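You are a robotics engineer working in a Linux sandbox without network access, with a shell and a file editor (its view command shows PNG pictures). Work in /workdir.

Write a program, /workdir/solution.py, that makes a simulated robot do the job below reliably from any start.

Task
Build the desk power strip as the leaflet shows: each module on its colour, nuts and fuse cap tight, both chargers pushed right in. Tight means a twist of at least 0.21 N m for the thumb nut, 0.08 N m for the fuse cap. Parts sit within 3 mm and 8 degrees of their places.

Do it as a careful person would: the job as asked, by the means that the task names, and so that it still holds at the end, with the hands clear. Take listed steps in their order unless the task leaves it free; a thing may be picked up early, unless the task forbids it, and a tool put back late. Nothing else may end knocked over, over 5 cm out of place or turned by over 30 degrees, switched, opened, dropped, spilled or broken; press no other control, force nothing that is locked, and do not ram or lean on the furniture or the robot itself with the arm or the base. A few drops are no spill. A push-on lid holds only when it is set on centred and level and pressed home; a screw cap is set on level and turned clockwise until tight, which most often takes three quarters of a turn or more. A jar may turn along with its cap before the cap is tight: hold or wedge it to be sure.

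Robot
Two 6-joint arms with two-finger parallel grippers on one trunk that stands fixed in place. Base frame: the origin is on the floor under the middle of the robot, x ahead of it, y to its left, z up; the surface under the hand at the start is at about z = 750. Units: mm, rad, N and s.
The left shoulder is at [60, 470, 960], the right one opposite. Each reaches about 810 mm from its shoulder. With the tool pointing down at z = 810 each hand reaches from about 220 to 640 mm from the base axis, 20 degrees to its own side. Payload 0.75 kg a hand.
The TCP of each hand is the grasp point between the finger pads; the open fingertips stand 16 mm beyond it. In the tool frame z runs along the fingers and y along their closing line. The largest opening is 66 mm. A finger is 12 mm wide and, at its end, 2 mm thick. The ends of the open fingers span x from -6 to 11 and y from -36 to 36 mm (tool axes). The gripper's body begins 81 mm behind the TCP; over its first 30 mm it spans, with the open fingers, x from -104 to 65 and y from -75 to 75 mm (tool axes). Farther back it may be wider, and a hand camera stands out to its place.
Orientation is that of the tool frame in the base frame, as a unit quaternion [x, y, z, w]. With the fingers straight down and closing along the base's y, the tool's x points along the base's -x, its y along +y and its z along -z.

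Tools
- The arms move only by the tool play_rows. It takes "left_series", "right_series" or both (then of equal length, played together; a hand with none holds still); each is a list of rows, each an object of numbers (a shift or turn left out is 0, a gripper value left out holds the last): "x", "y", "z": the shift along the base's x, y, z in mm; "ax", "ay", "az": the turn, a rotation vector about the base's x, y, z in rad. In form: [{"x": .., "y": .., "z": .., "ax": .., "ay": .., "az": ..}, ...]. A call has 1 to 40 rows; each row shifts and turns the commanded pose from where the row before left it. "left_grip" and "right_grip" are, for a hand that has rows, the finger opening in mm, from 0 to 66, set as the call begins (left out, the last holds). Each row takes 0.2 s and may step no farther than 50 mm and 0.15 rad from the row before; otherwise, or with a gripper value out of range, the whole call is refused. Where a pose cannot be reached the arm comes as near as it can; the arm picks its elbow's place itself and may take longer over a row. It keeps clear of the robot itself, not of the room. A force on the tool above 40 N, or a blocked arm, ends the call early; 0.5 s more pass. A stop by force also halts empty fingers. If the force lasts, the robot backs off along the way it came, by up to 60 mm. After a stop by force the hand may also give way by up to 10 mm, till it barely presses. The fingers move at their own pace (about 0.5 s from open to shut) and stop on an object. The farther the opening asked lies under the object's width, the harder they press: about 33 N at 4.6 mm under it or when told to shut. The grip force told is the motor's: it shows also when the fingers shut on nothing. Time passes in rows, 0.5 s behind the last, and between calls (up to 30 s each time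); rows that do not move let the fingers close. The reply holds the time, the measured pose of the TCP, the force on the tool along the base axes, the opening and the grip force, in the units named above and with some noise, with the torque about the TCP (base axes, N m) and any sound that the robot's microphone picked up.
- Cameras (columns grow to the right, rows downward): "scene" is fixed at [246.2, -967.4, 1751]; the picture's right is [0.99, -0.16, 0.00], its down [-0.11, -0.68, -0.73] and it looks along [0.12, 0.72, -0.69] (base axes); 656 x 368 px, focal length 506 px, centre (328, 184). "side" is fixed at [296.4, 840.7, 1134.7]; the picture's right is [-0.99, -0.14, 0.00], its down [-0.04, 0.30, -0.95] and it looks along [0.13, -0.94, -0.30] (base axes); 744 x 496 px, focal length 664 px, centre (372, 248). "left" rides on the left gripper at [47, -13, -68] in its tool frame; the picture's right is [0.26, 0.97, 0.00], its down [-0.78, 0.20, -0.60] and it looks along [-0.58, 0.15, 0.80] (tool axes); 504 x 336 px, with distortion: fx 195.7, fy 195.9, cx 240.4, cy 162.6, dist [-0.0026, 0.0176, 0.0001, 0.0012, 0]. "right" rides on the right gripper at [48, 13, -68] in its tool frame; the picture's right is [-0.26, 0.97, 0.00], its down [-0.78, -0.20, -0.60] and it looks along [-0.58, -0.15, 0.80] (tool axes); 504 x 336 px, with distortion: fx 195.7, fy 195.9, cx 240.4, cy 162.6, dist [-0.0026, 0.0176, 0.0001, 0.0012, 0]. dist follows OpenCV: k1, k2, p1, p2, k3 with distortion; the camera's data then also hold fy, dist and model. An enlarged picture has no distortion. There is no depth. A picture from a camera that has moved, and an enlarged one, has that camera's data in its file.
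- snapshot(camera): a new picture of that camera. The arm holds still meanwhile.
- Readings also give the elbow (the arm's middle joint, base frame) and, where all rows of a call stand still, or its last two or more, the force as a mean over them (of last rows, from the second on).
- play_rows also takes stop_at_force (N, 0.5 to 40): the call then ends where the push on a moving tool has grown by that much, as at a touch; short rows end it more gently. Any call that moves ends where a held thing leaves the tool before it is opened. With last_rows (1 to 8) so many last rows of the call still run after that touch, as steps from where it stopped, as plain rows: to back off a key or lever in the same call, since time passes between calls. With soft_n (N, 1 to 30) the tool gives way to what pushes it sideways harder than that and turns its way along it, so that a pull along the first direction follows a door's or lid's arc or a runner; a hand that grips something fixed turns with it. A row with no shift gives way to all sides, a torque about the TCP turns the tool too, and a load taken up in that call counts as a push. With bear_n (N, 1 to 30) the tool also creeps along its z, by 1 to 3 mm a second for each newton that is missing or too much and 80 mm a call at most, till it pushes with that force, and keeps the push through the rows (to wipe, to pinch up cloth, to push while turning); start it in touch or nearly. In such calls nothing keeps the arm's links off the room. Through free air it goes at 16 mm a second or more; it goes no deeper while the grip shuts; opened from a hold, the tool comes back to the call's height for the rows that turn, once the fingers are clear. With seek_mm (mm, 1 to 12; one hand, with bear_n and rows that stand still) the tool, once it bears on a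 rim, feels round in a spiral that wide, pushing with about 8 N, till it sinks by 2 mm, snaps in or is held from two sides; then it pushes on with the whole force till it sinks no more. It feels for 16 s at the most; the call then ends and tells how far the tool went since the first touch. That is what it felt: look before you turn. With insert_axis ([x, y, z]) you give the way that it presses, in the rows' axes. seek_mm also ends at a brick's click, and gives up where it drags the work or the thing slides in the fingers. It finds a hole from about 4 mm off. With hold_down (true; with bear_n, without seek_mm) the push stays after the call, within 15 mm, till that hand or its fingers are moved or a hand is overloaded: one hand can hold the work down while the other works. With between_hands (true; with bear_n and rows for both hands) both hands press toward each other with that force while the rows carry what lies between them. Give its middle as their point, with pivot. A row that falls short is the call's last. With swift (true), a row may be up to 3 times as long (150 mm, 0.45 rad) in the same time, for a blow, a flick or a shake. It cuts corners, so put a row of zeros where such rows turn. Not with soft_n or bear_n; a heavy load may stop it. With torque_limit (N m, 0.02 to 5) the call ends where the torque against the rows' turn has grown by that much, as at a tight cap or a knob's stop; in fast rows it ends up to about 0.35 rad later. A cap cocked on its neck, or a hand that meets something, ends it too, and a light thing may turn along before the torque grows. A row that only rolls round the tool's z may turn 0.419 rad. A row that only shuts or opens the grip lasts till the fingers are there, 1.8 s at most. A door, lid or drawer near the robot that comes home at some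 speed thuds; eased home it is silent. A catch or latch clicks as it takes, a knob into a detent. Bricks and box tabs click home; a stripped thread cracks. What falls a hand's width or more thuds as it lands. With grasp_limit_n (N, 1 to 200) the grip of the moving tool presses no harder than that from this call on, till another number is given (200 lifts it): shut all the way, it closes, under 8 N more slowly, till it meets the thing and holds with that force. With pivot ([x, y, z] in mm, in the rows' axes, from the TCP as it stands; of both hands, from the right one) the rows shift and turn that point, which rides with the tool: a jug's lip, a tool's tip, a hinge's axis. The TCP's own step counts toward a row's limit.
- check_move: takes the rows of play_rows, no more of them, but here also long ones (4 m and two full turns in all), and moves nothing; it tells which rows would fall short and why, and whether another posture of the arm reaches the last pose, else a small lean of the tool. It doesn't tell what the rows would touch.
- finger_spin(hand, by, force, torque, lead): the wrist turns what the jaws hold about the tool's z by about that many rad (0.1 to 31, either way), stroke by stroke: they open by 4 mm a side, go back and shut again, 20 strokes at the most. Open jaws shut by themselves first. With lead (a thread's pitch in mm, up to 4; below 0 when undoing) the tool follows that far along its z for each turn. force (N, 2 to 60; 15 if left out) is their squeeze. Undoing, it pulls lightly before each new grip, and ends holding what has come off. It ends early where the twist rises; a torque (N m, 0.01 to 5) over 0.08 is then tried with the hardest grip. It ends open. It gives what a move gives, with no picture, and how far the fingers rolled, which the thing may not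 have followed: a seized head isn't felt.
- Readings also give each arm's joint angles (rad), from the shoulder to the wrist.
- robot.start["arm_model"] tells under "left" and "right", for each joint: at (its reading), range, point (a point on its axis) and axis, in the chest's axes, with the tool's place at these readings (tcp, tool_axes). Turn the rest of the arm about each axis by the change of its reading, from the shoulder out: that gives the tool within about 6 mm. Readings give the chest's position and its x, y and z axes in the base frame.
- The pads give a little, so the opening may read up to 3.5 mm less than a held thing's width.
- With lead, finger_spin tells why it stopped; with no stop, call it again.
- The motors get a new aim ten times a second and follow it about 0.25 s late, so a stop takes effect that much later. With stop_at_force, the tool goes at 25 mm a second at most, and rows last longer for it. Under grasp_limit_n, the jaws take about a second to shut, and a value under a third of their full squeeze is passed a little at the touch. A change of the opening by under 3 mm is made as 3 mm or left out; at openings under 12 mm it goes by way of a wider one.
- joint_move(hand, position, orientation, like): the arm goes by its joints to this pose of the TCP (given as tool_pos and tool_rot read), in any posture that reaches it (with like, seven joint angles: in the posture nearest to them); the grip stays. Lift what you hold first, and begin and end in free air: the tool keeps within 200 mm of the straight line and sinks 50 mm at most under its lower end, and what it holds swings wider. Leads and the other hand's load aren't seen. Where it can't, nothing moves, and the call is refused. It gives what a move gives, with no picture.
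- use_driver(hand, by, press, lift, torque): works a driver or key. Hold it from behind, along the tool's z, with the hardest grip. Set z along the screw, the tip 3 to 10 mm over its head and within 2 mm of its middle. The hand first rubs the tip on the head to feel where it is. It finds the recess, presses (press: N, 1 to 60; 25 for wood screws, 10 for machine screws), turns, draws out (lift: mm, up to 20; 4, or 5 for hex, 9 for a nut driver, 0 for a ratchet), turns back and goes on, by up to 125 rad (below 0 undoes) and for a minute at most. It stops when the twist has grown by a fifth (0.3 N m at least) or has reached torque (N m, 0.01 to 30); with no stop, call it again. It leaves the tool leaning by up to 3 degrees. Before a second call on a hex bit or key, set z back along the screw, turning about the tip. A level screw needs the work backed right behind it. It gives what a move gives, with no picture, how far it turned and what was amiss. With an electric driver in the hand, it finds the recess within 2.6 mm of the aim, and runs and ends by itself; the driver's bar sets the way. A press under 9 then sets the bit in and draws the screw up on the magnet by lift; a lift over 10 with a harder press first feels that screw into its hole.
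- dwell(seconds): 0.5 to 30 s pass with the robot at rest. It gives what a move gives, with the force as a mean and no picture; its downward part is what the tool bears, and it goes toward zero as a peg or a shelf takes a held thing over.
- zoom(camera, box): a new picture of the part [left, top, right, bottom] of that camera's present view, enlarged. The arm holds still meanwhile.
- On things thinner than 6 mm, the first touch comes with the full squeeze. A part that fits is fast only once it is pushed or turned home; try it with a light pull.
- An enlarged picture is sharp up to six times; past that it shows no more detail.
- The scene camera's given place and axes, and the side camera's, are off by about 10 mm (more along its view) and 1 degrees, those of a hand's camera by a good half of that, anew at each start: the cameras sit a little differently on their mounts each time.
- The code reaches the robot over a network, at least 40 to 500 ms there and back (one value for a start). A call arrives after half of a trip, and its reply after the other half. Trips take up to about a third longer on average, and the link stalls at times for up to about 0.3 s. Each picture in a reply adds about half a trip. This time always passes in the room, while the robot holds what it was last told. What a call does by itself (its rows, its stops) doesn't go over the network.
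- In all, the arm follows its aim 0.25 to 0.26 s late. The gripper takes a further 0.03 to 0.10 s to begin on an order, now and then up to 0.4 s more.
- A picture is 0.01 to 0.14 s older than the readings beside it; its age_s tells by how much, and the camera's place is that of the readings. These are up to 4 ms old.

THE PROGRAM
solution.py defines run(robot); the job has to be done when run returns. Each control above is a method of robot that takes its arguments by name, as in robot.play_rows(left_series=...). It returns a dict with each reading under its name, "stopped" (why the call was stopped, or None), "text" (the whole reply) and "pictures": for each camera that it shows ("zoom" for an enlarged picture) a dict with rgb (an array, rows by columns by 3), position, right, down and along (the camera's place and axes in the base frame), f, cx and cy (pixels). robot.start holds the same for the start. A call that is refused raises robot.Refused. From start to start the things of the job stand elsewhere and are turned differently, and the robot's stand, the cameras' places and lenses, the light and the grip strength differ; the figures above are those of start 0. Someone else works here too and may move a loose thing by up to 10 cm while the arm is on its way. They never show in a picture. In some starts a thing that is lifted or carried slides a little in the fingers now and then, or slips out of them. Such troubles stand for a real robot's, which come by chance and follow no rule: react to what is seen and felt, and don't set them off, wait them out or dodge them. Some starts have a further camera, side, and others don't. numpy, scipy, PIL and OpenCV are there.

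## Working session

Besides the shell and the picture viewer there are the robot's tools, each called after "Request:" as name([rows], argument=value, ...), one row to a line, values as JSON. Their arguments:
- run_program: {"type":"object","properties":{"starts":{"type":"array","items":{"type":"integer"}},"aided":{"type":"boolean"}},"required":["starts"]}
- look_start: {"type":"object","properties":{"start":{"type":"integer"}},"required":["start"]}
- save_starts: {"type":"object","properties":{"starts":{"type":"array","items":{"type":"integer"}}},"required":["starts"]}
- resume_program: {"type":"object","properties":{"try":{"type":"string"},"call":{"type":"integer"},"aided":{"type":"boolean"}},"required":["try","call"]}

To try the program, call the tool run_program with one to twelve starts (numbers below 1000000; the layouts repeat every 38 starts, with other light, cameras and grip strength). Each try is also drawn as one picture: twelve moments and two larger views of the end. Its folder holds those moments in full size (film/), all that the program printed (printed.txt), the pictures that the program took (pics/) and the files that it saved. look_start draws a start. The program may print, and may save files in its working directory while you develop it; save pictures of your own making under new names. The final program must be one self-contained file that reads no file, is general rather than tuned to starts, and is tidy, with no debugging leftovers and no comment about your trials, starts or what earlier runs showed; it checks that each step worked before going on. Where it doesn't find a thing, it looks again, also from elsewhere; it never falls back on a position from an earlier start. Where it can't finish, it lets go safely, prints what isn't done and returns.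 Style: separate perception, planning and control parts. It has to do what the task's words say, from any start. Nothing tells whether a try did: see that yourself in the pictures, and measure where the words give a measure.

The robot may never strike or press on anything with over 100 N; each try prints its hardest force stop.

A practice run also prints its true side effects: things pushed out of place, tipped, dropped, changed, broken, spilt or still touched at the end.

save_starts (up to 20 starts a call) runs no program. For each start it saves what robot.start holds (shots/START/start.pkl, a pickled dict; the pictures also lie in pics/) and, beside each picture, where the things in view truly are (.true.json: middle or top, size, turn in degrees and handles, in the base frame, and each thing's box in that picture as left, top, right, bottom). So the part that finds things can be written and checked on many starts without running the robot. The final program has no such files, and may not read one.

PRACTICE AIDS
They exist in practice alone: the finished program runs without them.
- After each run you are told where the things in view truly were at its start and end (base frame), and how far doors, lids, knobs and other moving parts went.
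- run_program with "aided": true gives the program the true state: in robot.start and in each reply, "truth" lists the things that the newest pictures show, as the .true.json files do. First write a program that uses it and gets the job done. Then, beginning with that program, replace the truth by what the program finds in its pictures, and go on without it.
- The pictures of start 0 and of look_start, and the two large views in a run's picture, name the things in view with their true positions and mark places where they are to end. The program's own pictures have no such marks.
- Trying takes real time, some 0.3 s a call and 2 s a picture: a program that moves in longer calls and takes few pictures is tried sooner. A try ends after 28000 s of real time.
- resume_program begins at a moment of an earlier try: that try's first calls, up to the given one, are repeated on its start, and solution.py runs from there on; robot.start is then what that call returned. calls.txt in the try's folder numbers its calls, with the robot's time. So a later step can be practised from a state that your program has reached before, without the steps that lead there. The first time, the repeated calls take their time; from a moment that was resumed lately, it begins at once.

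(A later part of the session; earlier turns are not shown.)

```bash
cd /workdir; cat src/f_rig.py src/g_find.py src/h_world.py
```

```text
# ======================================================================================
# Perception: what the readings of the arms and the cameras are off by.
# ======================================================================================

def tool_reading(reply, side):
    return pose(reply[side + "_tool_pos"], Rotation.from_quat(reply[side + "_tool_rot"]).as_matrix())


class Rig:
    """The errors of each arm's joint zeros and camera mount, and of the fixed cameras' poses."""

    BLOCKS = {"left": slice(0, 12), "right": slice(12, 24), "scene": slice(24, 30), "side": slice(30, 36)}
    ARM_SIGMA = np.r_[np.array([0.5, 0.5, 0.5, 2.0, 2.0, 3.5]) * DEG, 5, 5, 5, np.full(3, 0.5 * DEG)]
    FIXED_SIGMA = np.r_[15, 15, 25, np.full(3, 1.2 * DEG)]
    SIGMA = np.r_[ARM_SIGMA, ARM_SIGMA, FIXED_SIGMA, FIXED_SIGMA]
    PLANAR = np.eye(6)[:, [0, 1, 5]]

    def __init__(self, start):
        self.errors = np.zeros(len(self.SIGMA))
        self.mounts = {side: inverse(tool_reading(start, side)) @ View(start["pictures"][side], side).read
                       for side in SIDES}

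    def zeros(self, side):
        return self.errors[self.BLOCKS[side]][:6]

    def mount(self, side):
        """The hand camera's true pose in the tool's frame."""
        return self.mounts[side] @ nudged(np.eye(4), self.errors[self.BLOCKS[side]][6:])

    def view(self, picture, camera, readings):
        view = View(picture, camera)
        for side in SIDES:
            tool = view.read @ inverse(self.mounts[side]) if side == camera else tool_reading(readings, side)
            view.joints[side] = joints_for(side, tool)
            view.openings[side] = readings[side + "_opening"]
        self.place(view)
        return view

    def tool(self, view, side):
        """Where a hand was when the picture was taken."""
        return forward(side, view.joints[side] + self.zeros(side))

    def place(self, view):
        """Gives a view its true pose and the robot's bodies, as far as they are known by now."""
        if view.camera in SIDES:
            view.pose = self.tool(view, view.camera) @ self.mount(view.camera)
        else:
            view.pose = view.read @ nudged(np.eye(4), self.errors[self.BLOCKS[view.camera]])
        view.robot = [TRUNK, *FEET.values()]
        for side in SIDES:
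            bodies = arm_bodies(side, view.joints[side] + self.zeros(side), view.openings[side])
            view.robot += bodies[:2] if side == view.camera else bodies

    def _rates(self, view):
        """How the camera shifts and turns about its eye with each of the errors."""
        rates = np.zeros((6, len(self.errors)))
        block = np.kron(np.eye(2), view.pose[:3, :3])
        if view.camera in SIDES:
            q = view.joints[view.camera] + self.zeros(view.camera)
            block = np.c_[jacobian(view.camera, q, view.eye), block]
        rates[:, self.BLOCKS[view.camera]] = block
        return rates

    def agree_with(self, locks, board):
        """Sets the errors so that the views, each locked onto the kit by itself, agree on the board."""
        size = len(self.errors)
        prior = np.diag(np.r_[self.SIGMA, 100, 100, 0.3] ** -2.0)
        for width in (100, 30, 10, 5, 3, 3):
            total, pull = prior.copy(), -prior @ np.r_[self.errors, 0, 0, 0]
            for view, in_kit in locks:
                self.place(view)
                left = difference(board @ in_kit, view.pose)
                carried = np.eye(6)
                carried[:3, 5] = cross(EZ, view.eye - board[:3, 3])
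                rates = np.c_[self._rates(view), -carried @ self.PLANAR]
                reach = norm(view.eye - board[:3, 3]) / 300
                weights = np.repeat([1.5 * reach ** 2, 0.005 * reach], 3) ** -2.0
                weights /= 1 + weights @ left ** 2 / width ** 2
                total += rates.T * weights @ rates
                pull += rates.T * weights @ left
            step = np.linalg.solve(total, pull)
            self.errors += step[:size]
            board = nudged(board, self.PLANAR @ step[size:])
        return board

    def adjust(self, views, parts, reach):
        """Fits the errors, and the places of parts that lie flat, to all edges in the views."""
        size = len(self.errors)
        sigma = np.r_[self.SIGMA, np.tile([20, 20, 0.05], len(parts)), np.full(2 * len(views), JITTER / 2)]
        terms = []
        for k, view in enumerate(views):
            self.place(view)
            for n, part in enumerate(parts):
                others = [other.body for other in parts if other is not part and other.kind != "board"]
                match = Match(view, part.shape, part.pose, reach, others, 1.0 + reach / 3)
                if match.count > 10:
                    about_eye = match.rates(view.eye)
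                    rates = np.zeros((match.count, len(sigma)))
                    rates[:, :size] = -about_eye @ self._rates(view)
                    rates[:, size + 3 * n:][:, :3] = match.rates(part.pose[:3, 3]) @ self.PLANAR
                    rates[:, size + 3 * len(parts) + 2 * k:][:, :2] = about_eye[:, 3:] @ view.pose[:3, :2]
                    terms.append((match, rates))
        offset = np.r_[self.errors, np.zeros(len(sigma) - size)]
        step, _, support = solve(terms, np.diag(sigma ** -2.0), offset, np.geomspace(reach, reach / 3, 4))
        self.errors += step[:size]
        for n, part in enumerate(parts):
            part.pose = nudged(part.pose, self.PLANAR @ step[size + 3 * n:][:3])
        for view in views:
            self.place(view)
        return support


def greenness(rgb):
    """How much each pixel looks like the board."""
    r, g, b = np.moveaxis(np.log(cv2.blur(rgb, (3, 3)).astype(np.float32) + 8), -1, 0)
    return np.clip((np.minimum(g - r, 3 * (g - b)) - 0.12) / 0.15, 0, 1)


def rough_board(views):
    """The board's pose, within a few centimetres, from where the views show green on the table."""
    cell, xs, ys = 10.0, np.arange(-200, 1100, 10.0), np.arange(-900, 900, 10.0)
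    grid = np.stack(np.meshgrid(xs, ys, [BOARD_Z], indexing="ij"), -1).reshape(-1, 3)
    votes = 0
    for view in views:
        green = view.look_up(greenness(view.rgb), view.project(grid))
        votes = votes + np.where(view.shows(grid, margin=8.0), green - 0.3, 0)
    votes = votes.reshape(len(xs), len(ys)).astype(np.float32)
    offsets = np.stack(np.meshgrid(*[np.arange(-45, 46) * cell] * 2, indexing="ij"), -1)
    found = []
    for yaw in np.arange(-120, -59, 2) * DEG:
        within = (np.abs(offsets @ about_z(yaw)[:2, :2]) < BOARD_SIZE / 2).all(-1).astype(np.float32)
        score = cv2.filter2D(votes, -1, within, borderType=cv2.BORDER_CONSTANT)
        i, j = np.unravel_index(score.argmax(), score.shape)
        found.append((score[i, j], xs[i], ys[j], yaw))
    _, x, y, yaw = max(found)
    return flat_pose(x, y, BOARD_Z, yaw)


def lock_on_kit(view, board, spread):
    """The camera's pose in the board's frame if the view shows the kit, searched for within spread."""
    kit = SHAPES["kit"]
    points, tangents, weights = visible_edges(view, kit, board, margin=6.0, most=150)
    if len(points) < 30:
        return None
    expected = edge_directions(view, points, tangents, weights)
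    steps = np.linspace(-spread, spread, 19)
    turns = np.array(list(itertools.product(steps, steps, steps[::3]))) @ view.pose[:3, :3].T
    turned = (points - view.eye) @ Rotation.from_rotvec(turns).as_matrix().transpose(0, 2, 1) + view.eye
    field = view.field(round(max(1.5, 0.1 * spread * view.focal[0])))
    scores = (view.look_up(field, view.project(turned)) * expected).sum((1, 2))

    def refined(start):
        return fit_pose(kit, start, [view], np.repeat([25, 0.06], 3), 0.05 * norm(points.mean(0) - view.eye),
                        centre=apply(inverse(start), view.eye), margin=6.0)

    fits = []
    for _ in range(3):
        best = turns[scores.argmax()]
        scores[np.linalg.norm(turns - best, axis=1) < spread / 2.5] = -np.inf
        fits.append(refined(pose(view.eye) @ turn(best) @ pose(-view.eye) @ board))
    best = max(fits, key=lambda fit: fit.support).pose
    fits += [refined(best @ pose(sign * (POCKET_XS[1] - POCKET_XS[0]) * EX)) for sign in (-1, 1)]
    fit = max(fits, key=lambda fit: fit.support)
    return inverse(fit.pose) @ view.pose if fit.support > 0.45 and fit.count > 80 else None


# ======================================================================================
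# Perception: finding the loose parts by their colours and their edges.
# ======================================================================================

def ramp(values, none, full):
    return np.clip((values - none) / (full - none), 0, 1)


def likeness(colour, rgb, board_light):
    """How much these pixel values look like a colour, from 0 to 1."""
    r, g, b = np.moveaxis(np.log(rgb + 8), -1, 0)
    light = rgb.mean(-1) / board_light
    grey = ramp(np.abs(r - g), 0.3, 0.17) * ramp(np.abs(b - g), 0.4, 0.25)
    return {"yellow": ramp(g - b, 0.45, 0.75) * ramp(r - g, -0.15, 0) * ramp(r - g, 0.8, 0.55),
            "red": ramp(r - g, 0.5, 0.8),
            "green": ramp(g - r, 0.4, 0.6) * ramp(g - b, 0.22, 0.42),
            "blue": ramp(b - g, 0.2, 0.4),
            "white": grey * ramp(light, 0.9, 1.5),
            "black": grey * ramp(light, 1.1, 0.7)}[colour]


def colour_at(colour, view, points):
    """How much the view shows a colour at each of these points."""
    sample = view.rgb[::4, ::4]
    board = sample[greenness(sample) > 0.7]
    light = np.median(board.mean(1)) if len(board) > 200 else 65.0
    return likeness(colour, view.look_up(view.smooth, view.project(points)), light)


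def colour_match(kind, T, views, others):
    """How much a part at this pose has its kind's colour in the views."""
    shape, shares = SHAPES[kind], []
    for view in views:
        eye = apply(inverse(T), view.eye)
        facing = (unit(eye - shape.skin) * shape.normals).sum(1) > 0.3
        points = (shape.skin - shape.normals)[facing][::3]
        points = apply(T, points[~shape.hides(points, eye, -1.5)])
        shares += list(colour_at(COLOURS[kind], view, points[view.shows(points, others)]))
    return np.mean(shares) if shares else 0.0


def ground_at(board, point):
    """The height of the board or the table under a point."""
    return BOARD_Z if (np.abs(apply(inverse(board), point)[:2]) < BOARD_SIZE / 2).all() else TABLE_Z


def resting(kind, rotation, point, ground):
    """The pose of a part that lies on the ground, turned so, with its middle over the point."""
    shape = SHAPES[kind]
    lowest = ((shape.skin - shape.centre) @ rotation[2]).min()
    return pose((point[0], point[1], ground - lowest), rotation) @ pose(-shape.centre)


def trued(kind, T):
    """The same pose, a round part being spun about its axis till its y lies level."""
    if kind not in ROUND or math.sin(tilt_of(T)) < 0.02:
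        return T
    return T @ turn(EZ * math.atan2(T[2, 1], T[2, 0]))


def laid_flat(kind, T, board):
    """The pose in which a part near T lies flat on the ground or in its stand, or None if it doesn't."""
    T = trued(kind, T)
    middle = apply(T, SHAPES[kind].centre)
    axis = np.abs(T[2, :3]).argmax()
    up = T[:3, axis] * np.sign(T[2, axis])
    sunk = IN_STAND.get(kind, 0.0) if T[2, 2] > 0.9 else 0.0
    flat = resting(kind, turn_onto(up, EZ) @ T[:3, :3], middle, ground_at(board, middle) + sunk)
    off = difference(flat @ pose(SHAPES[kind].centre), T @ pose(SHAPES[kind].centre))
    return flat if abs(off[2]) < 2.5 and norm(off[3:]) * SHAPES[kind].radius < 2.0 else None


def likely_rotations(kind, usual):
    """The ways in which a part may be turned: as it mostly lies, or else in any way."""
    if not usual:
        count = 70 if kind in ROUND else 160
        rotations = list(Rotation.random(count, random_state=1).as_matrix())
    else:
        rotations = []
    for rest in USUAL_RESTS[kind] if usual else RESTS[kind]:
        upright = abs(rest[2, 2]) > 0.9
        yaws = [0] if upright and kind in ROUND else range(0, 180 if upright else 360, 15)
        rotations += [about_z(yaw * DEG) @ rest for yaw in yaws]
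    return rotations


def best_views(views, point, others, count):
    """The views that show the surroundings of a point best."""
    ball = point + 14 * np.vstack([np.eye(3), -np.eye(3)[:2]])
    worth = [view.shows(ball, others).mean() ** 2 * min(view.scale(point), 1.5) for view in views]
    return [views[k] for k in np.argsort(worth)[::-1][:count] if worth[k] > 0.05]


Sighting = collections.namedtuple("Sighting", "score kind pose")


def identify(kind, point, views, board, others, usual):
    """The best pose for a part of this kind near a point."""
    shape = SHAPES[kind]
    others = others + [(SHAPES["board"], board)]
    views = best_views(views, point, others, 6)
    if not views:
        return Sighting(0.0, kind, None)
    ground = ground_at(board, point)
    starts = [resting(kind, rotation, point, ground) for rotation in likely_rotations(kind, usual)]
    shifts = np.array([(x, y, z) for x in steps_within(16, 4) for y in steps_within(16, 4)
                       for z in ((0,) if usual else (0, 6))])
    starts = promising(shape, starts, shifts, views[:3], 4.0, others, 3 if usual else 12)
    if not usual:
        middle, tips = pose(shape.centre), np.random.default_rng(0).normal(0, 0.2, (12, 3))
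        starts += [T @ middle @ turn(tip) @ inverse(middle) for T in starts for tip in tips]
        starts = promising(shape, starts, np.array(list(itertools.product((-3, 0, 3), repeat=3))), views, 3.0, others, 6)
    if kind in IN_STAND:
        stands = [board @ pose((x, y, IN_STAND[kind])) for x, y in STANDS[kind]]
        starts += [T for T in stands if norm(T[:2, 3] - point[:2]) < 30]
    fit = max((fit_pose(shape, T, views, (6, 6, 5, 0.2, 0.2, 0.2), 6, others) for T in starts),
              key=lambda fit: fit.support)
    fit = fit_pose(shape, fit.pose, views, (6, 6, 5, 0.2, 0.2, 0.2), 3, others)
    colour = ramp(colour_match(kind, fit.pose, views, others), 0.05, 0.35) if kind in COLOURS else 1.0
    return Sighting(fit.support * colour * ramp(fit.count, 20, 80), kind, fit.pose)


def likely_spots(colours, views, board, others):
    """For each colour, the places where the views show it together with edges, the likeliest first."""
    xs, ys = np.arange(-620, 621, 5.0), np.arange(-190, 301, 5.0)
    on_board = np.stack(np.meshgrid(xs, ys, [18.0], indexing="ij"), -1).reshape(-1, 3)
    grid, free = apply(board, on_board), np.ones(len(on_board), bool)
    for shape, T in others:
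        free &= (np.abs(apply(inverse(T), grid - 10 * EZ) - shape.centre) > shape.half + 3).any(1)
    others = others + [(LEAFLET, board @ pose(-45 * EY))]
    seen, busy, tinted = np.zeros(len(grid)), np.zeros(len(grid)), np.zeros((len(colours), len(grid)))
    for view in views:
        shown = view.shows(grid, others, 4.0) & free
        points = grid[shown]
        seen[shown] += 1
        busy[shown] += view.look_up(cv2.blur(np.linalg.norm(view.field(1.0), axis=2), (5, 5)), view.project(points))
        for row, colour in zip(tinted, colours):
            row[shown] += colour_at(colour, view, points)

    def spread(values, width):
        return cv2.GaussianBlur((values / (seen + 0.5)).reshape(len(xs), len(ys)), (0, 0), width).ravel()

    near_board = 1 / (1 + (np.maximum(np.abs(on_board[:, :2]) - BOARD_SIZE / 2, 0) ** 2).sum(1) / 60 ** 2)
    spots = {}
    for row, colour in zip(tinted, colours):
        standing_out = np.maximum(spread(row, 1.5) - (0.5 if colour == "white" else 1.0) * spread(row, 7.0), 0)
        worth = standing_out * spread(busy, 2.0) ** (2 if colour == "white" else 1) * near_board
        spots[colour] = []
        while len(spots[colour]) < 7 and worth.max() > 0.005:
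            spots[colour].append(grid[worth.argmax()])
            worth[np.linalg.norm(grid - spots[colour][-1], axis=1) < 30] = 0
    return spots


def overlaps(body, others):
    shape, T = body
    core = apply(T, shape.centre + 0.6 * (shape.skin - shape.centre))
    return any(other.gap(apply(inverse(place), core), 1.0) < 0 for other, place in others)


def find_parts(kinds, views, board, others):
    """Sightings of as many of these parts as the views show; others are the bodies known on the board."""
    wanted, others, found = list(kinds), list(others), []
    for usual, least in ((True, 0.65), (True, 0.56), (False, 0.53)):
        colours = [COLOURS[kind] for kind in wanted]
        spots = likely_spots(sorted(set(colours)), views, board, others) if wanted else {}
        sightings = [identify(kind, spot, views, board, others, usual) for kind in sorted(set(wanted))
                     for spot in spots[COLOURS[kind]][:colours.count(COLOURS[kind]) + 1 + usual]]
        for sighting in sorted(sightings, key=lambda sighting: -sighting.score):
            body = (SHAPES[sighting.kind], sighting.pose)
            if sighting.score > least and sighting.kind in wanted and not overlaps(body, others):
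                wanted.remove(sighting.kind)
                others.append(body)
                found.append(sighting)
    return found


# ======================================================================================
# Planning: the things in the room, and free ways between them.
# ======================================================================================

class Part:
    """A thing of the kit: where it was last seen, whether that is sure, and its seat once it is fitted."""

    def __init__(self, kind, T=None):
        self.kind, self.shape = kind, SHAPES[kind]
        self.pose, self.sure, self.seat = T, False, None

    @property
    def body(self):
        return self.shape, self.pose

    @property
    def middle(self):
        return apply(self.pose, self.shape.centre)


def slab(*corners):
    """The solid between two heights, each given as (z, least x, most x, least y, most y)."""
    shape = Shape(grain=4000.0)
    shape.solid([(x, y, z) for z, *ends in corners for x in ends[:2] for y in ends[2:]])
    return shape


# In the board's frame: the table, the room left to the leaflet and to what stands beside it,
# and the room in which the loose parts lie.
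TABLE = slab((-100, -1500, 1500, -190, 900), (-6, -1500, 1500, -190, 900))
LEAFLET = slab((-6, -300, 200, 215, 900), (270, -300, 200, 345, 900))
BACKDROP = slab((-6, -1500, 1500, 315, 900), (400, -1500, 1500, 315, 900))
UNEXPLORED = slab((-6, -560, 560, -190, 300), (75, -560, 560, -190, 300))


def clearance(bodies, obstacles, enough=20.0):
    """How near the bodies come to the obstacles, up to enough. Coarse bodies count as thicker."""
    least = enough
    for obstacle, place in obstacles:
        back = inverse(place)
        for shape, T in bodies:
            within, thicker = back @ T, max(0.0, 0.5 * shape.grain - 4.5)
            outside = np.maximum(np.abs(apply(within, shape.centre) - obstacle.centre) - obstacle.half, 0)
            if norm(outside) - shape.radius - thicker < least:
                least = obstacle.gap(apply(within, shape.skin), least + thicker) - thicker
    return least


def between(a, b, step=10.0, angle=0.06):
    """Poses on the straight way from a (left out) to b."""
    way = difference(b, a)
    count = max(1, math.ceil(norm(way[:3]) / step), math.ceil(norm(way[3:]) / angle))
    return [nudged(a, way * k / count) for k in range(1, count + 1)]


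def joint_line(a, b):
    """Joint angles on the way from a (left out) to b, in steps that move the gripper by little."""
    count = max(1, math.ceil(norm((b - a) * (600, 600, 400, 200, 220, 130)) / 22))
    return [a + (b - a) * k / count for k in range(1, count + 1)]


def free_way(side, start, goal, bodies_at, obstacles):
    """Joint angles from start to goal along which the arm and its load keep clear, or None."""
    ends = [(q, clearance(bodies_at(q), obstacles, 22.0)) for q in (start, goal)]
    tools = [forward(side, q) for q in (start, goal)]

    def needed(q):
        here = forward(side, q)
        away = [np.abs(difference(here, tool)) @ (1, 1, 1, 60, 60, 60) for tool in tools]
        return min(18.0, *(room - 1.5 + 0.12 * way for (_, room), way in zip(ends, away)))

    def raised(tool, lift):
        return joints_for(side, drawn_in(side, shifted(tool, lift * EZ)))

    routes = [[]] + [[raised(tool, lift) for tool in tools] for lift in (40, 90, 160)]
    chance = np.random.default_rng(0)
    for _ in range(40):
        shifts = chance.normal((-60, 0, 100), (70, 80, 50), (2, 3))
        routes.append([joints_for(side, drawn_in(side, shifted(tool, by))) for tool, by in zip(tools, shifts)])
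    for route in routes:
        corners = [start] + route + [goal]
        way = [q for a, b in zip(corners, corners[1:]) for q in joint_line(a, b)]
        if all(((q > JOINT_LOW) & (q < JOINT_HIGH)).all() for q in route) and all(
                clearance(bodies_at(q), obstacles, 20.0) >= needed(q) for q in way):
            return way
    return None
```

```bash
cd /workdir; cat src/i_plan.py src/k_hand.py src/m_cell.py src/n_survey.py
```

```text
# ======================================================================================
# Planning: grasps, and the way of a part through the hands to its seat.
# ======================================================================================

# A grasp is the tool's pose in the part's frame, the part's width between the pads, and a cost if it is poor.
Grasp = collections.namedtuple("Grasp", "tool width cost", defaults=[0.0])
PAD, AXIAL_PAD, TIP_PAD = np.array([3.3, 0, 11.0]), np.array([0, 0, 11.0]), np.array([3.3, 0, 14.2])
FROM_ABOVE = (0, 10, -10, 20, -20, 30, -30, 38, -38, 46, -46, 54, -54)
FROM_SIDE = (90, -90, 75, -75, 105, -105, 120, -120)
FROM_BELOW = (180, 160, 200, 135, 225)
HOVER, OPEN = 45.0, 66.0


def grasps(point, closing, width, leans, pad=PAD, cost=0.0):
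    """Grasps at a point of a part, leaned about the closing line by these angles from its top.

    From above, the fingertips reach equally far down at every lean.
    """
    found = []
    for lean in np.radians(leans):
        approach = rot(closing * lean) @ -EZ
        rotation = np.c_[cross(closing, approach), closing, approach]
        rise = 5.4 * abs(math.sin(lean)) + 5 * (math.cos(lean) - 1) if abs(lean) < 60 * DEG else 0
        found.append(Grasp(pose(point + rise * EZ - rotation @ pad, rotation), width, cost))
    return found


GRASPS = {
    **dict.fromkeys(POCKETS, grasps(27.5 * EZ, EX, 35, FROM_ABOVE) + grasps(27.5 * EZ, EY, 38, FROM_ABOVE)
                    + grasps(10 * EZ, EX, 42, FROM_SIDE + FROM_BELOW) + grasps(10 * EZ, EY, 45, FROM_SIDE + FROM_BELOW)),
    "cover": [grasp for x in (-112, -56, 56, 112) for grasp in grasps((x, 0, 7.8), EX, 19, FROM_ABOVE[:11])],
    "nut": grasps(11 * EZ, EY, 28, FROM_ABOVE + FROM_SIDE, AXIAL_PAD) + grasps(8.5 * EZ, EY, 28, FROM_BELOW, AXIAL_PAD),
    "fuse": grasps(26 * EZ, EY, 6.3, FROM_ABOVE) + grasps(7 * EZ, EY, 6.3, FROM_SIDE[:6], TIP_PAD),
    "cap": (grasps(28 * EZ, EY, 26, FROM_ABOVE, AXIAL_PAD) + grasps(10 * EZ, EY, 26, FROM_SIDE)
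            + grasps(8 * EZ, EY, 26, FROM_BELOW, AXIAL_PAD)),
    "charger": [grasp for closing, width in ((EY, 36), (EX, 26))
                for grasp in grasps(43 * EZ, closing, width, FROM_ABOVE) + grasps(26 * EZ, closing, width, FROM_SIDE)]
    + grasps(25 * EZ, EX, 26, FROM_BELOW)
    + [grasp for z, out, sign in itertools.product((22, 34, 46), (0, 10), (-1, 1))
       for grasp in grasps((-sign * out, 0, z), EY, 36, sign * np.array((75, 90, 105)), cost=0.3 + out / 10)]}
LEAN_COSTS = {"nut": 5.0, "fuse": 4.0, "cap": 5.0, "charger": 3.0}
LAYING_COST, PASSING_COST = 1.5, 2.5


def symmetries(kind, step=15):
    """The turns that leave a part as it was."""
    turns = [turn(EZ * angle * DEG) for angle in range(0, 360, step if kind in ROUND else 180)]
    middle = pose(SHAPES[kind].centre)
    ends = [np.eye(4), middle @ turn(EY * math.pi) @ inverse(middle)] if kind == "fuse" else [np.eye(4)]
    return np.array([end @ spin for end in ends for spin in turns])


def laying_places(kind, board, things):
    """Poses in which a part can be laid on free spots of the board, those in its middle first."""
    spots = []
    for x, y in sorted(itertools.product(range(-240, 241, 20), range(-130, -29, 20)),
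                       key=lambda spot: abs(spot[0]) + 0.8 * abs(spot[1] + 105)):
        spot = apply(board, (x, y, 10))
        if (len(spots) < 6 and all(norm(spot - other) > 55 for other in spots)
                and all(shape.gap(apply(inverse(T), [spot]), 52) >= 52 for shape, T in things)):
            spots.append(spot)
    rotations = [board[:3, :3] @ about_z(yaw * DEG) @ rest for rest in RESTS[kind]
                 for yaw in ([0] if kind in ROUND and abs(rest[2, 2]) > 0.9 else range(0, 360, 30))]
    return [resting(kind, rotation, spot, BOARD_Z) for spot in spots for rotation in rotations if kind != "cover"]


def meeting_place(shape, giver, given, taken, spare, obstacles):
    """The cost and the pose of a part in which it can go from one hand's grasp to the other's, or None."""
    taker, back = OTHER[giver], pose(-HOVER * EZ)
    for giver_back, taker_back in ((0, 0), (0, 20), (20, 0)):
        if clearance(gripper_bodies(giver, given.tool @ pose(-giver_back * EZ), given.width + spare),
                     gripper_bodies(taker, taken.tool @ pose(-taker_back * EZ), taken.width + spare), 4.0) < 3.0:
            return None
    a, b = given.tool[:3, 2], taken.tool[:3, 2]
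    across = unit(a - b)
    down = unit(a + b) if norm(a + b) > 0.1 else unit(cross(given.tool[:3, 1], across))
    in_part = pose(shape.centre, np.c_[across, down, cross(across, down)])
    inward = -OUTWARD[giver] * EY
    level = np.c_[inward, -EZ, cross(inward, -EZ)]
    places = np.array([pose((x, 0, z), rot((slope, 0, yaw)) @ about_y(spin * DEG) @ level)
                       for x in (330, 400, 470) for z in (880, 930, 980) for spin in range(0, 360, 15)
                       for slope in (0, -0.4, 0.4) for yaw in (0, -0.4, 0.4)]) @ inverse(in_part)
    costs = (places[:, 2, 3] - 880) / 400
    for side, grasp in ((giver, given), (taker, taken)):
        costs = costs + (strain(side, places @ grasp.tool, 20) + strain(side, places @ grasp.tool @ back, 20)) / 4
    for k in np.argsort(costs)[:min(25, np.isfinite(costs).sum())]:
        arms = [arm_bodies(side, joints_for(side, places[k] @ grasp.tool), grasp.width + spare)
                for side, grasp in ((giver, given), (taker, taken))]
        if clearance(arms[0] + arms[1], obstacles) > 18 and clearance(arms[0][2:], arms[1][2:]) > 8:
            return costs[k], places[k]
    return None


# What to do next: "pick", "lay", "pass" or "seat"; by which hand (for "pass", the taker) and with
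# which grasp; the part's pose meanwhile; and how much wider than the part the jaws may open.
Step = collections.namedtuple("Step", "action side grasp pose spare")


class Route:
    """The cheapest chain of picks, layings-down and hand-overs that takes a part to one of its seats.

    The graph's nodes are places of the part and holds of a hand on it. Reach is known for all
    links at the outset; whether the hands find room is tried only along the cheapest chain.
    """

    def __init__(self, part, held, seats, layings, obstacles, spare):
        """held is the side and the grasp that hold the part now, if any."""
        self.part, self.obstacles, self.spare = part, obstacles, spare
        self.holds = [(side, grasp) for side in SIDES for grasp in GRASPS[part.kind]] + ([held] if held else [])
        self.places = np.array([part.pose] + seats + layings)
        self.turns = symmetries(part.kind)
        self.first_hold, self.ends = len(self.places), np.arange(1, 1 + len(seats))
        size = self.first_hold + len(self.holds)
        self.start = size - 1 if held else 0
        self.options = np.stack([self._hold_costs(side, grasp) for side, grasp in self.holds], 1)
        self.costs = np.full((size, size), np.inf)
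        self.costs[:self.first_hold, self.first_hold:] = self.options.min(2)
        self.costs[self.first_hold:, :self.first_hold] = self.options.min(2).T
        self.costs[self.first_hold:, self.first_hold:] = self._passing_costs()
        self.costs[self.ends] = self.costs[:, 0] = self.costs[:, self.start] = np.inf
        self.steps = {}

    def _hold_costs(self, side, grasp):
        """The cost of this hold at each place, for each of the part's symmetries."""
        tools = self.places[:, None] @ self.turns @ grasp.tool
        lean = np.arccos(np.clip(-tools[..., 2, 2], -1, 1))
        weights = np.full((len(self.places), 1), 1.8)
        weights[self.ends] = LEAN_COSTS.get(self.part.kind, 1.8)
        costs = np.where(lean < 56 * DEG, 0.01 + grasp.cost + weights * lean ** 2, np.inf)
        costs[self.ends[-1] + 1:] += LAYING_COST / 2
        upright = np.isfinite(costs)
        costs[upright] += (strain(side, tools[upright]) + strain(side, pose(HOVER * EZ) @ tools[upright])) / 2
        return costs

    def _passing_costs(self):
        approaches = np.array([grasp.tool[:3, 2] for _, grasp in self.holds])
        turned = approaches @ symmetries(self.part.kind, 90)[:, :3, :3].transpose(0, 2, 1)
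        opposed = (approaches @ turned.transpose(0, 2, 1)).min(0) < math.cos(74 * DEG)
        left = np.array([side == "left" for side, _ in self.holds])
        return np.where(opposed & (left[:, None] != left) & (self.part.kind != "cover"), PASSING_COST, np.inf)

    def _try_hold(self, place, hold, action):
        side, grasp = self.holds[hold]
        costs = self.options[place, hold]
        for k in np.argsort(costs)[:min(8, np.isfinite(costs).sum())]:
            T = self.places[place] @ self.turns[k]
            spare = min(self.spare, 8.0) if action == "seat" else self.spare
            if all(clearance(gripper_bodies(side, shifted(T @ grasp.tool, lift * EZ), grasp.width + spare),
                             self.obstacles, 3.0) > self.spare / 10 for lift in (0, 15, 30)):
                return costs[k], Step(action, side, grasp, T, spare)
        return np.inf, None

    def _try_passing(self, first, second):
        (giver, given), (taker, grasp) = self.holds[first], self.holds[second]
        best = np.inf, None
        for T in symmetries(self.part.kind, 90):
            taken = Grasp(T @ grasp.tool, grasp.width)
            if angle_between(given.tool[:3, 2], taken.tool[:3, 2]) > 74 * DEG:
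                found = meeting_place(self.part.shape, giver, given, taken, self.spare, self.obstacles)
                if found and PASSING_COST + found[0] / 4 < best[0]:
                    best = PASSING_COST + found[0] / 4, Step("pass", taker, taken, found[1], self.spare)
        return best

    def _try(self, a, b):
        if a < self.first_hold:
            return self._try_hold(a, b - self.first_hold, "pick")
        if b < self.first_hold:
            return self._try_hold(b, a - self.first_hold, "seat" if b in self.ends else "lay")
        return self._try_passing(a - self.first_hold, b - self.first_hold)

    def plan(self):
        """The steps of the cheapest chain, or None if there is no chain."""
        for _ in range(400):
            totals, before = dijkstra(self.costs, indices=self.start, return_predecessors=True)
            chain = [self.ends[totals[self.ends].argmin()]]
            if totals[chain[0]] == np.inf:
                break
            while chain[0] != self.start:
                chain.insert(0, before[chain[0]])
            links = list(zip(chain, chain[1:]))
            untried = [link for link in links if link not in self.steps]
            if not untried:
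                return [self.steps[link] for link in links]
            link = min(untried, key=min)
            self.costs[link], self.steps[link] = self._try(*link)
        return None


# ======================================================================================
# Control: one arm, moved by its true pose.
# ======================================================================================

class Trouble(Exception):
    """A step did not work."""


class Link:
    """The robot and its latest readings."""

    def __init__(self, robot):
        self.robot = robot
        self.readings = dict(robot.start)

    def call(self, name, **arguments):
        try:
            reply = getattr(self.robot, name)(**arguments)
        except self.robot.Refused as refusal:
            raise Trouble(f"{name} was refused: {refusal}") from refusal
        self.readings.update((key, value) for key, value in reply.items() if key != "pictures")
        return reply


def as_row(step):
    return dict(zip(("x", "y", "z", "ax", "ay", "az"), map(float, step)))


class Hand:
    """An arm. Its soft joints rest off their aim by a sag, give or take the slack of their friction."""

    SAG = np.array([0.0, -2.7, -1.1, -12.0, -4.0, 0.0]) * 1e-3
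    SLACK = np.array([2.4, 3.5, 6.0, 1.5, 1.7, 2.4]) * 1e-3
    LOADED_SLACK = np.array([0.0, 1.25, 0.0, 2.0, 2.0, 0.0]) * 1e-3

    def __init__(self, side, link, rig):
        self.side, self.link, self.rig = side, link, rig
        self.load, self.grip, self.grasp = None, None, None
        self.forget_aim()

    def reading(self, name):
        return self.link.readings[f"{self.side}_{name}"]

    @property
    def read_joints(self):
        return joints_for(self.side, tool_reading(self.link.readings, self.side))

    @read_joints.setter
    def read_joints(self, q):
        T = forward(self.side, q)
        self.link.readings[self.side + "_tool_pos"] = T[:3, 3]
        self.link.readings[self.side + "_tool_rot"] = Rotation.from_matrix(T[:3, :3]).as_quat()

    @property
    def joints(self):
        return self.read_joints + self.rig.zeros(self.side)

    @property
    def pose(self):
        return forward(self.side, self.joints)

    @property
    def opening(self):
        return self.reading("opening")

    def bodies(self, q=None):
        """The arm and its load at these joint angles, or as they stand."""
        q = self.joints if q is None else q
        load = [(self.load.shape, forward(self.side, q) @ self.grip)] if self.load else []
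        return arm_bodies(self.side, q, self.opening) + load

    def play(self, q):
        """The sag and the slack of the joints at these angles."""
        torques = weight_torques(self.side, q)
        return self.SAG * torques, self.SLACK + self.LOADED_SLACK * np.abs(torques)

    def rows(self, way, pace, extra=0.0):
        """The rows that take the joints along the way, each pulled through its slack, and the aims."""
        last = self.joints
        sag, slack = self.play(last)
        side = np.clip((self.aim - self.read_joints - sag) / slack, -1, 1)
        aims = [self.aim]
        for q in way:
            side = np.clip(side + (q - last) / 0.003, -1, 1)
            last = q
            sag, slack = self.play(q)
            aims.append(q - self.rig.zeros(self.side) + sag + side * slack + extra)
        aims = np.array(aims)
        aims[:, 2] = np.maximum(aims[:, 2], ELBOW_BEND + 0.15)
        poses = [forward(self.side, aim) for aim in aims]
        steps = np.array([difference(b, a) for a, b in zip(poses, poses[1:])])
        lengths = np.maximum(np.linalg.norm(steps[:, :3], axis=1) / pace, np.linalg.norm(steps[:, 3:], axis=1) / 0.12)
        marks = np.r_[0, np.cumsum(lengths + 1e-9)]
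        count = math.ceil(marks[-1])
        shares = np.arange(1, count + 1) / count
        if count > 3:
            count = math.ceil(1.2 * count)
            shares = np.arange(1, count + 1) / count
            shares = np.interp(shares, (0, 0.15, 0.85, 1), (0, 0.08, 0.92, 1))
        aims = np.array([np.interp(shares * marks[-1], marks, column) for column in aims.T]).T
        poses = poses[:1] + [forward(self.side, aim) for aim in aims]
        return [as_row(difference(b, a)) for a, b in zip(poses, poses[1:])], aims

    def follow(self, way, pace=30.0, touching=False, extra=0.0, **options):
        """Moves the joints along the way. Returns why the robot stopped early, if it did."""
        start = self.joints
        rows, aims = self.rows(way, pace, extra)
        for first in range(0, len(rows), 40):
            reply = self.link.call("play_rows", **{self.side + "_series": rows[first:first + 40]}, **options)
            if reply["stopped"]:
                self.forget_aim()
                return reply["stopped"]
        self.aim = aims[-1]
        if not touching:
            self.correct_aim(way[-1] - (way[-2] if len(way) > 1 else start), way[-1] - start)
        return None

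    def correct_aim(self, last_step, whole_way):
        """In free air, a joint that was driven far rests at the end of its slack, and any within it."""
        sag, slack = self.play(self.joints)
        middle = self.read_joints + sag
        driven = (np.abs(last_step) > 0.006) & (last_step * whole_way > 0)
        self.aim = np.where(driven, middle + np.sign(last_step) * slack,
                            np.clip(self.aim, middle - slack, middle + slack))

    def forget_aim(self):
        """After the robot has moved by itself, its aim is taken to lie where the arm rests."""
        self.aim = self.read_joints + self.play(self.joints)[0]

    def glide(self, goal, pace=15.0, **options):
        """Moves the tool straight to the goal."""
        return self.follow([joints_for(self.side, T) for T in between(self.pose, goal)], pace, **options)

    def set_opening(self, opening, rests=1, **options):
        rows = [as_row(np.zeros(6))] * rests
        self.link.call("play_rows", **{self.side + "_series": rows, self.side + "_grip": float(opening)}, **options)


# ======================================================================================
# The work cell: both hands, the cameras, and what is known of the room.
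# ======================================================================================

DOWN = np.diag([-1.0, 1.0, -1.0])


def attitude(side, target, roll=0.0, lean=0.0, sideways=0.0):
    """The tool's rotation: down, rolled, then leaned away from the shoulder and to the side."""
    heading = math.atan2(*(target - SHOULDER[side])[1::-1])
    return about_z(heading) @ rot((sideways, -lean, 0)) @ about_z(roll) @ DOWN


def watching(mount, target, distance, rotation):
    """The tool's pose from which its camera sees the target just beyond the fingertips."""
    eye = mount[:3, 3]
    return pose(target - rotation @ (eye + distance * unit((12, 0, 22) - eye)), rotation)


class Cell:
    def __init__(self, robot):
        self.link = Link(robot)
        self.rig = Rig(robot.start)
        self.hands = {side: Hand(side, self.link, self.rig) for side in SIDES}
        self.fixed_cameras = [name for name in ("scene", "side") if name in robot.start["pictures"]]
        self.first_views = [self.rig.view(picture, name, robot.start)
                            for name, picture in robot.start["pictures"].items() if name in Rig.BLOCKS]
        self.frames = {view.camera: view for view in self.first_views}
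        self.board, self.housing = Part("board"), Part("housing")
        self.parts = []
        self.explored = False

    def of_kind(self, kind):
        return [part for part in self.parts if part.kind == kind]

    def holder(self, part):
        return next((hand for hand in self.hands.values() if hand.load is part), None)

    def things(self, *but):
        """The bodies of the kit where they are, but for these parts."""
        for hand in self.hands.values():
            if hand.load:
                hand.load.pose = hand.pose @ hand.grip
        return [part.body for part in [self.board, self.housing] + self.parts
                if part.pose is not None and part not in but]

    def room(self, side):
        """What a hand must keep clear of besides the kit and the other arm."""
        shapes = (TABLE, LEAFLET, BACKDROP) + (() if self.explored else (UNEXPLORED,))
        return [(shape, self.board.pose) for shape in shapes] + [TRUNK, FEET[OTHER[side]]]

    def obstacles(self, hand, *but):
        other = self.hands[OTHER[hand.side]]
        return (self.room(hand.side) + self.things(hand.load, *but)
                + arm_bodies(other.side, other.joints, other.opening))

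    def travel(self, hand, goal, **options):
        """Takes a hand through free air to a pose."""
        way = free_way(hand.side, hand.joints, joints_for(hand.side, goal), hand.bodies, self.obstacles(hand))
        if way is None:
            raise Trouble(f"no free way for the {hand.side} hand")
        stopped = hand.follow(way, 30.0 if hand.load else 42.0, **options)
        if stopped:
            raise Trouble(f"the {hand.side} hand was stopped on its way: {stopped}")

    def park(self, hand):
        """Takes a hand out of the other's way."""
        goal = pose((340, OUTWARD[hand.side] * 490, 1010), DOWN)
        if norm(hand.pose[:3, 3] - goal[:3, 3]) > 30:
            self.travel(hand, goal)

    def picture(self, camera, points=None):
        """A new view from a camera: the whole of it, or enlarged to take in the points."""
        if points is None:
            picture = self.link.call("snapshot", camera=camera)["pictures"][camera]
        else:
            frame = copy.copy(self.frames[camera])
            if camera in SIDES:
                frame.pose = self.hands[camera].pose @ self.rig.mount(camera)
            else:
                self.rig.place(frame)
            pixels = np.clip(frame.project(points), 0, frame.size)
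            size = frame.size * np.clip((np.ptp(pixels, axis=0) / frame.size).max(), 1 / 6, 1)
            corner = np.clip((pixels.min(0) + pixels.max(0) - size) / 2, 0, frame.size - size)
            box = [int(edge) for edge in np.r_[corner, corner + size]]
            picture = self.link.call("zoom", camera=camera, box=box)["pictures"]["zoom"]
        view = self.rig.view(picture, camera, self.link.readings)
        if camera in SIDES:
            self.hands[camera].read_joints = view.joints[camera]
        return view


def around(point, radius):
    """Six points that span a ball."""
    return point + radius * np.vstack([np.eye(3), -np.eye(3)])


# ======================================================================================
# The survey: look at the board from many sides and learn what the readings are off by.
# ======================================================================================

# Where to look (along the board toward the hand's own end, across it), from how far,
# and the tool's roll, lean and sideways lean in degrees.
SURVEY = ((120, 20, 320, 0, -10, 0), (330, 60, 290, 45, 0, 0), (330, 60, 260, -55, 15, 0),
          (220, 60, 230, -110, 10, 20), (60, -70, 270, -70, 0, 0), (20, 35, 270, 0, 40, 0),
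          (-30, -50, 280, 50, 15, 0), (110, 35, 220, 105, 20, -20), (300, 70, 250, 100, -10, 10),
          (170, 35, 210, 10, 0, -25), (150, 35, 220, -30, 30, 25))


def survey(cell):
    """Calibrates the rig on the board and the housing, and returns the views that were taken."""
    rig, locks, views = cell.rig, [], []
    cell.board.pose = rough_board(cell.first_views)

    def lock(view):
        sure = sum(other.camera == view.camera for other, _ in locks) > 2 or view.camera not in SIDES
        found = lock_on_kit(view, cell.board.pose, (4 if sure else 9) * DEG)
        if found is not None:
            locks.append((view, found))
            cell.board.pose = rig.agree_with(locks, cell.board.pose)

    for view in sorted(cell.first_views, key=lambda view: view.camera in SIDES):
        lock(view)
    for side in ("right", "left"):
        hand, sign = cell.hands[side], OUTWARD[side]
        cell.park(cell.hands[OTHER[side]])
        for along, across, distance, roll, lean, sideways in SURVEY:
            target = apply(cell.board.pose, (-sign * along, across, 20))
            rotation = attitude(side, target, sign * roll * DEG, lean * DEG, sign * sideways * DEG)
            goal = drawn_in(side, watching(rig.mount(side), target, distance, rotation), 25.0)
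            if strain(side, goal) < np.inf and clearance(hand.bodies(joints_for(side, goal)), cell.obstacles(hand)) > 15:
                cell.travel(hand, goal)
                views.append(cell.picture(side))
                lock(views[-1])
        if sum(view.camera == side for view, _ in locks) < 5:
            raise Trouble(f"the {side} hand's camera did not make out the board")
    cell.park(cell.hands["left"])
    corners = [(x, y, 0) for x in (-500, 500) for y in (-200, 240)]
    for camera in cell.fixed_cameras:
        views.append(cell.picture(camera, apply(cell.board.pose, corners)))
        lock(views[-1])
    cell.housing.pose = cell.board.pose @ pose(ON_BOARD["housing"])
    for reach in (7, 5, 3.5, 2.5, 2.5):
        support = rig.adjust(views, [cell.board, cell.housing], reach)
    if support < 0.5:
        raise Trouble("the pictures do not agree on the board")
    return views
```

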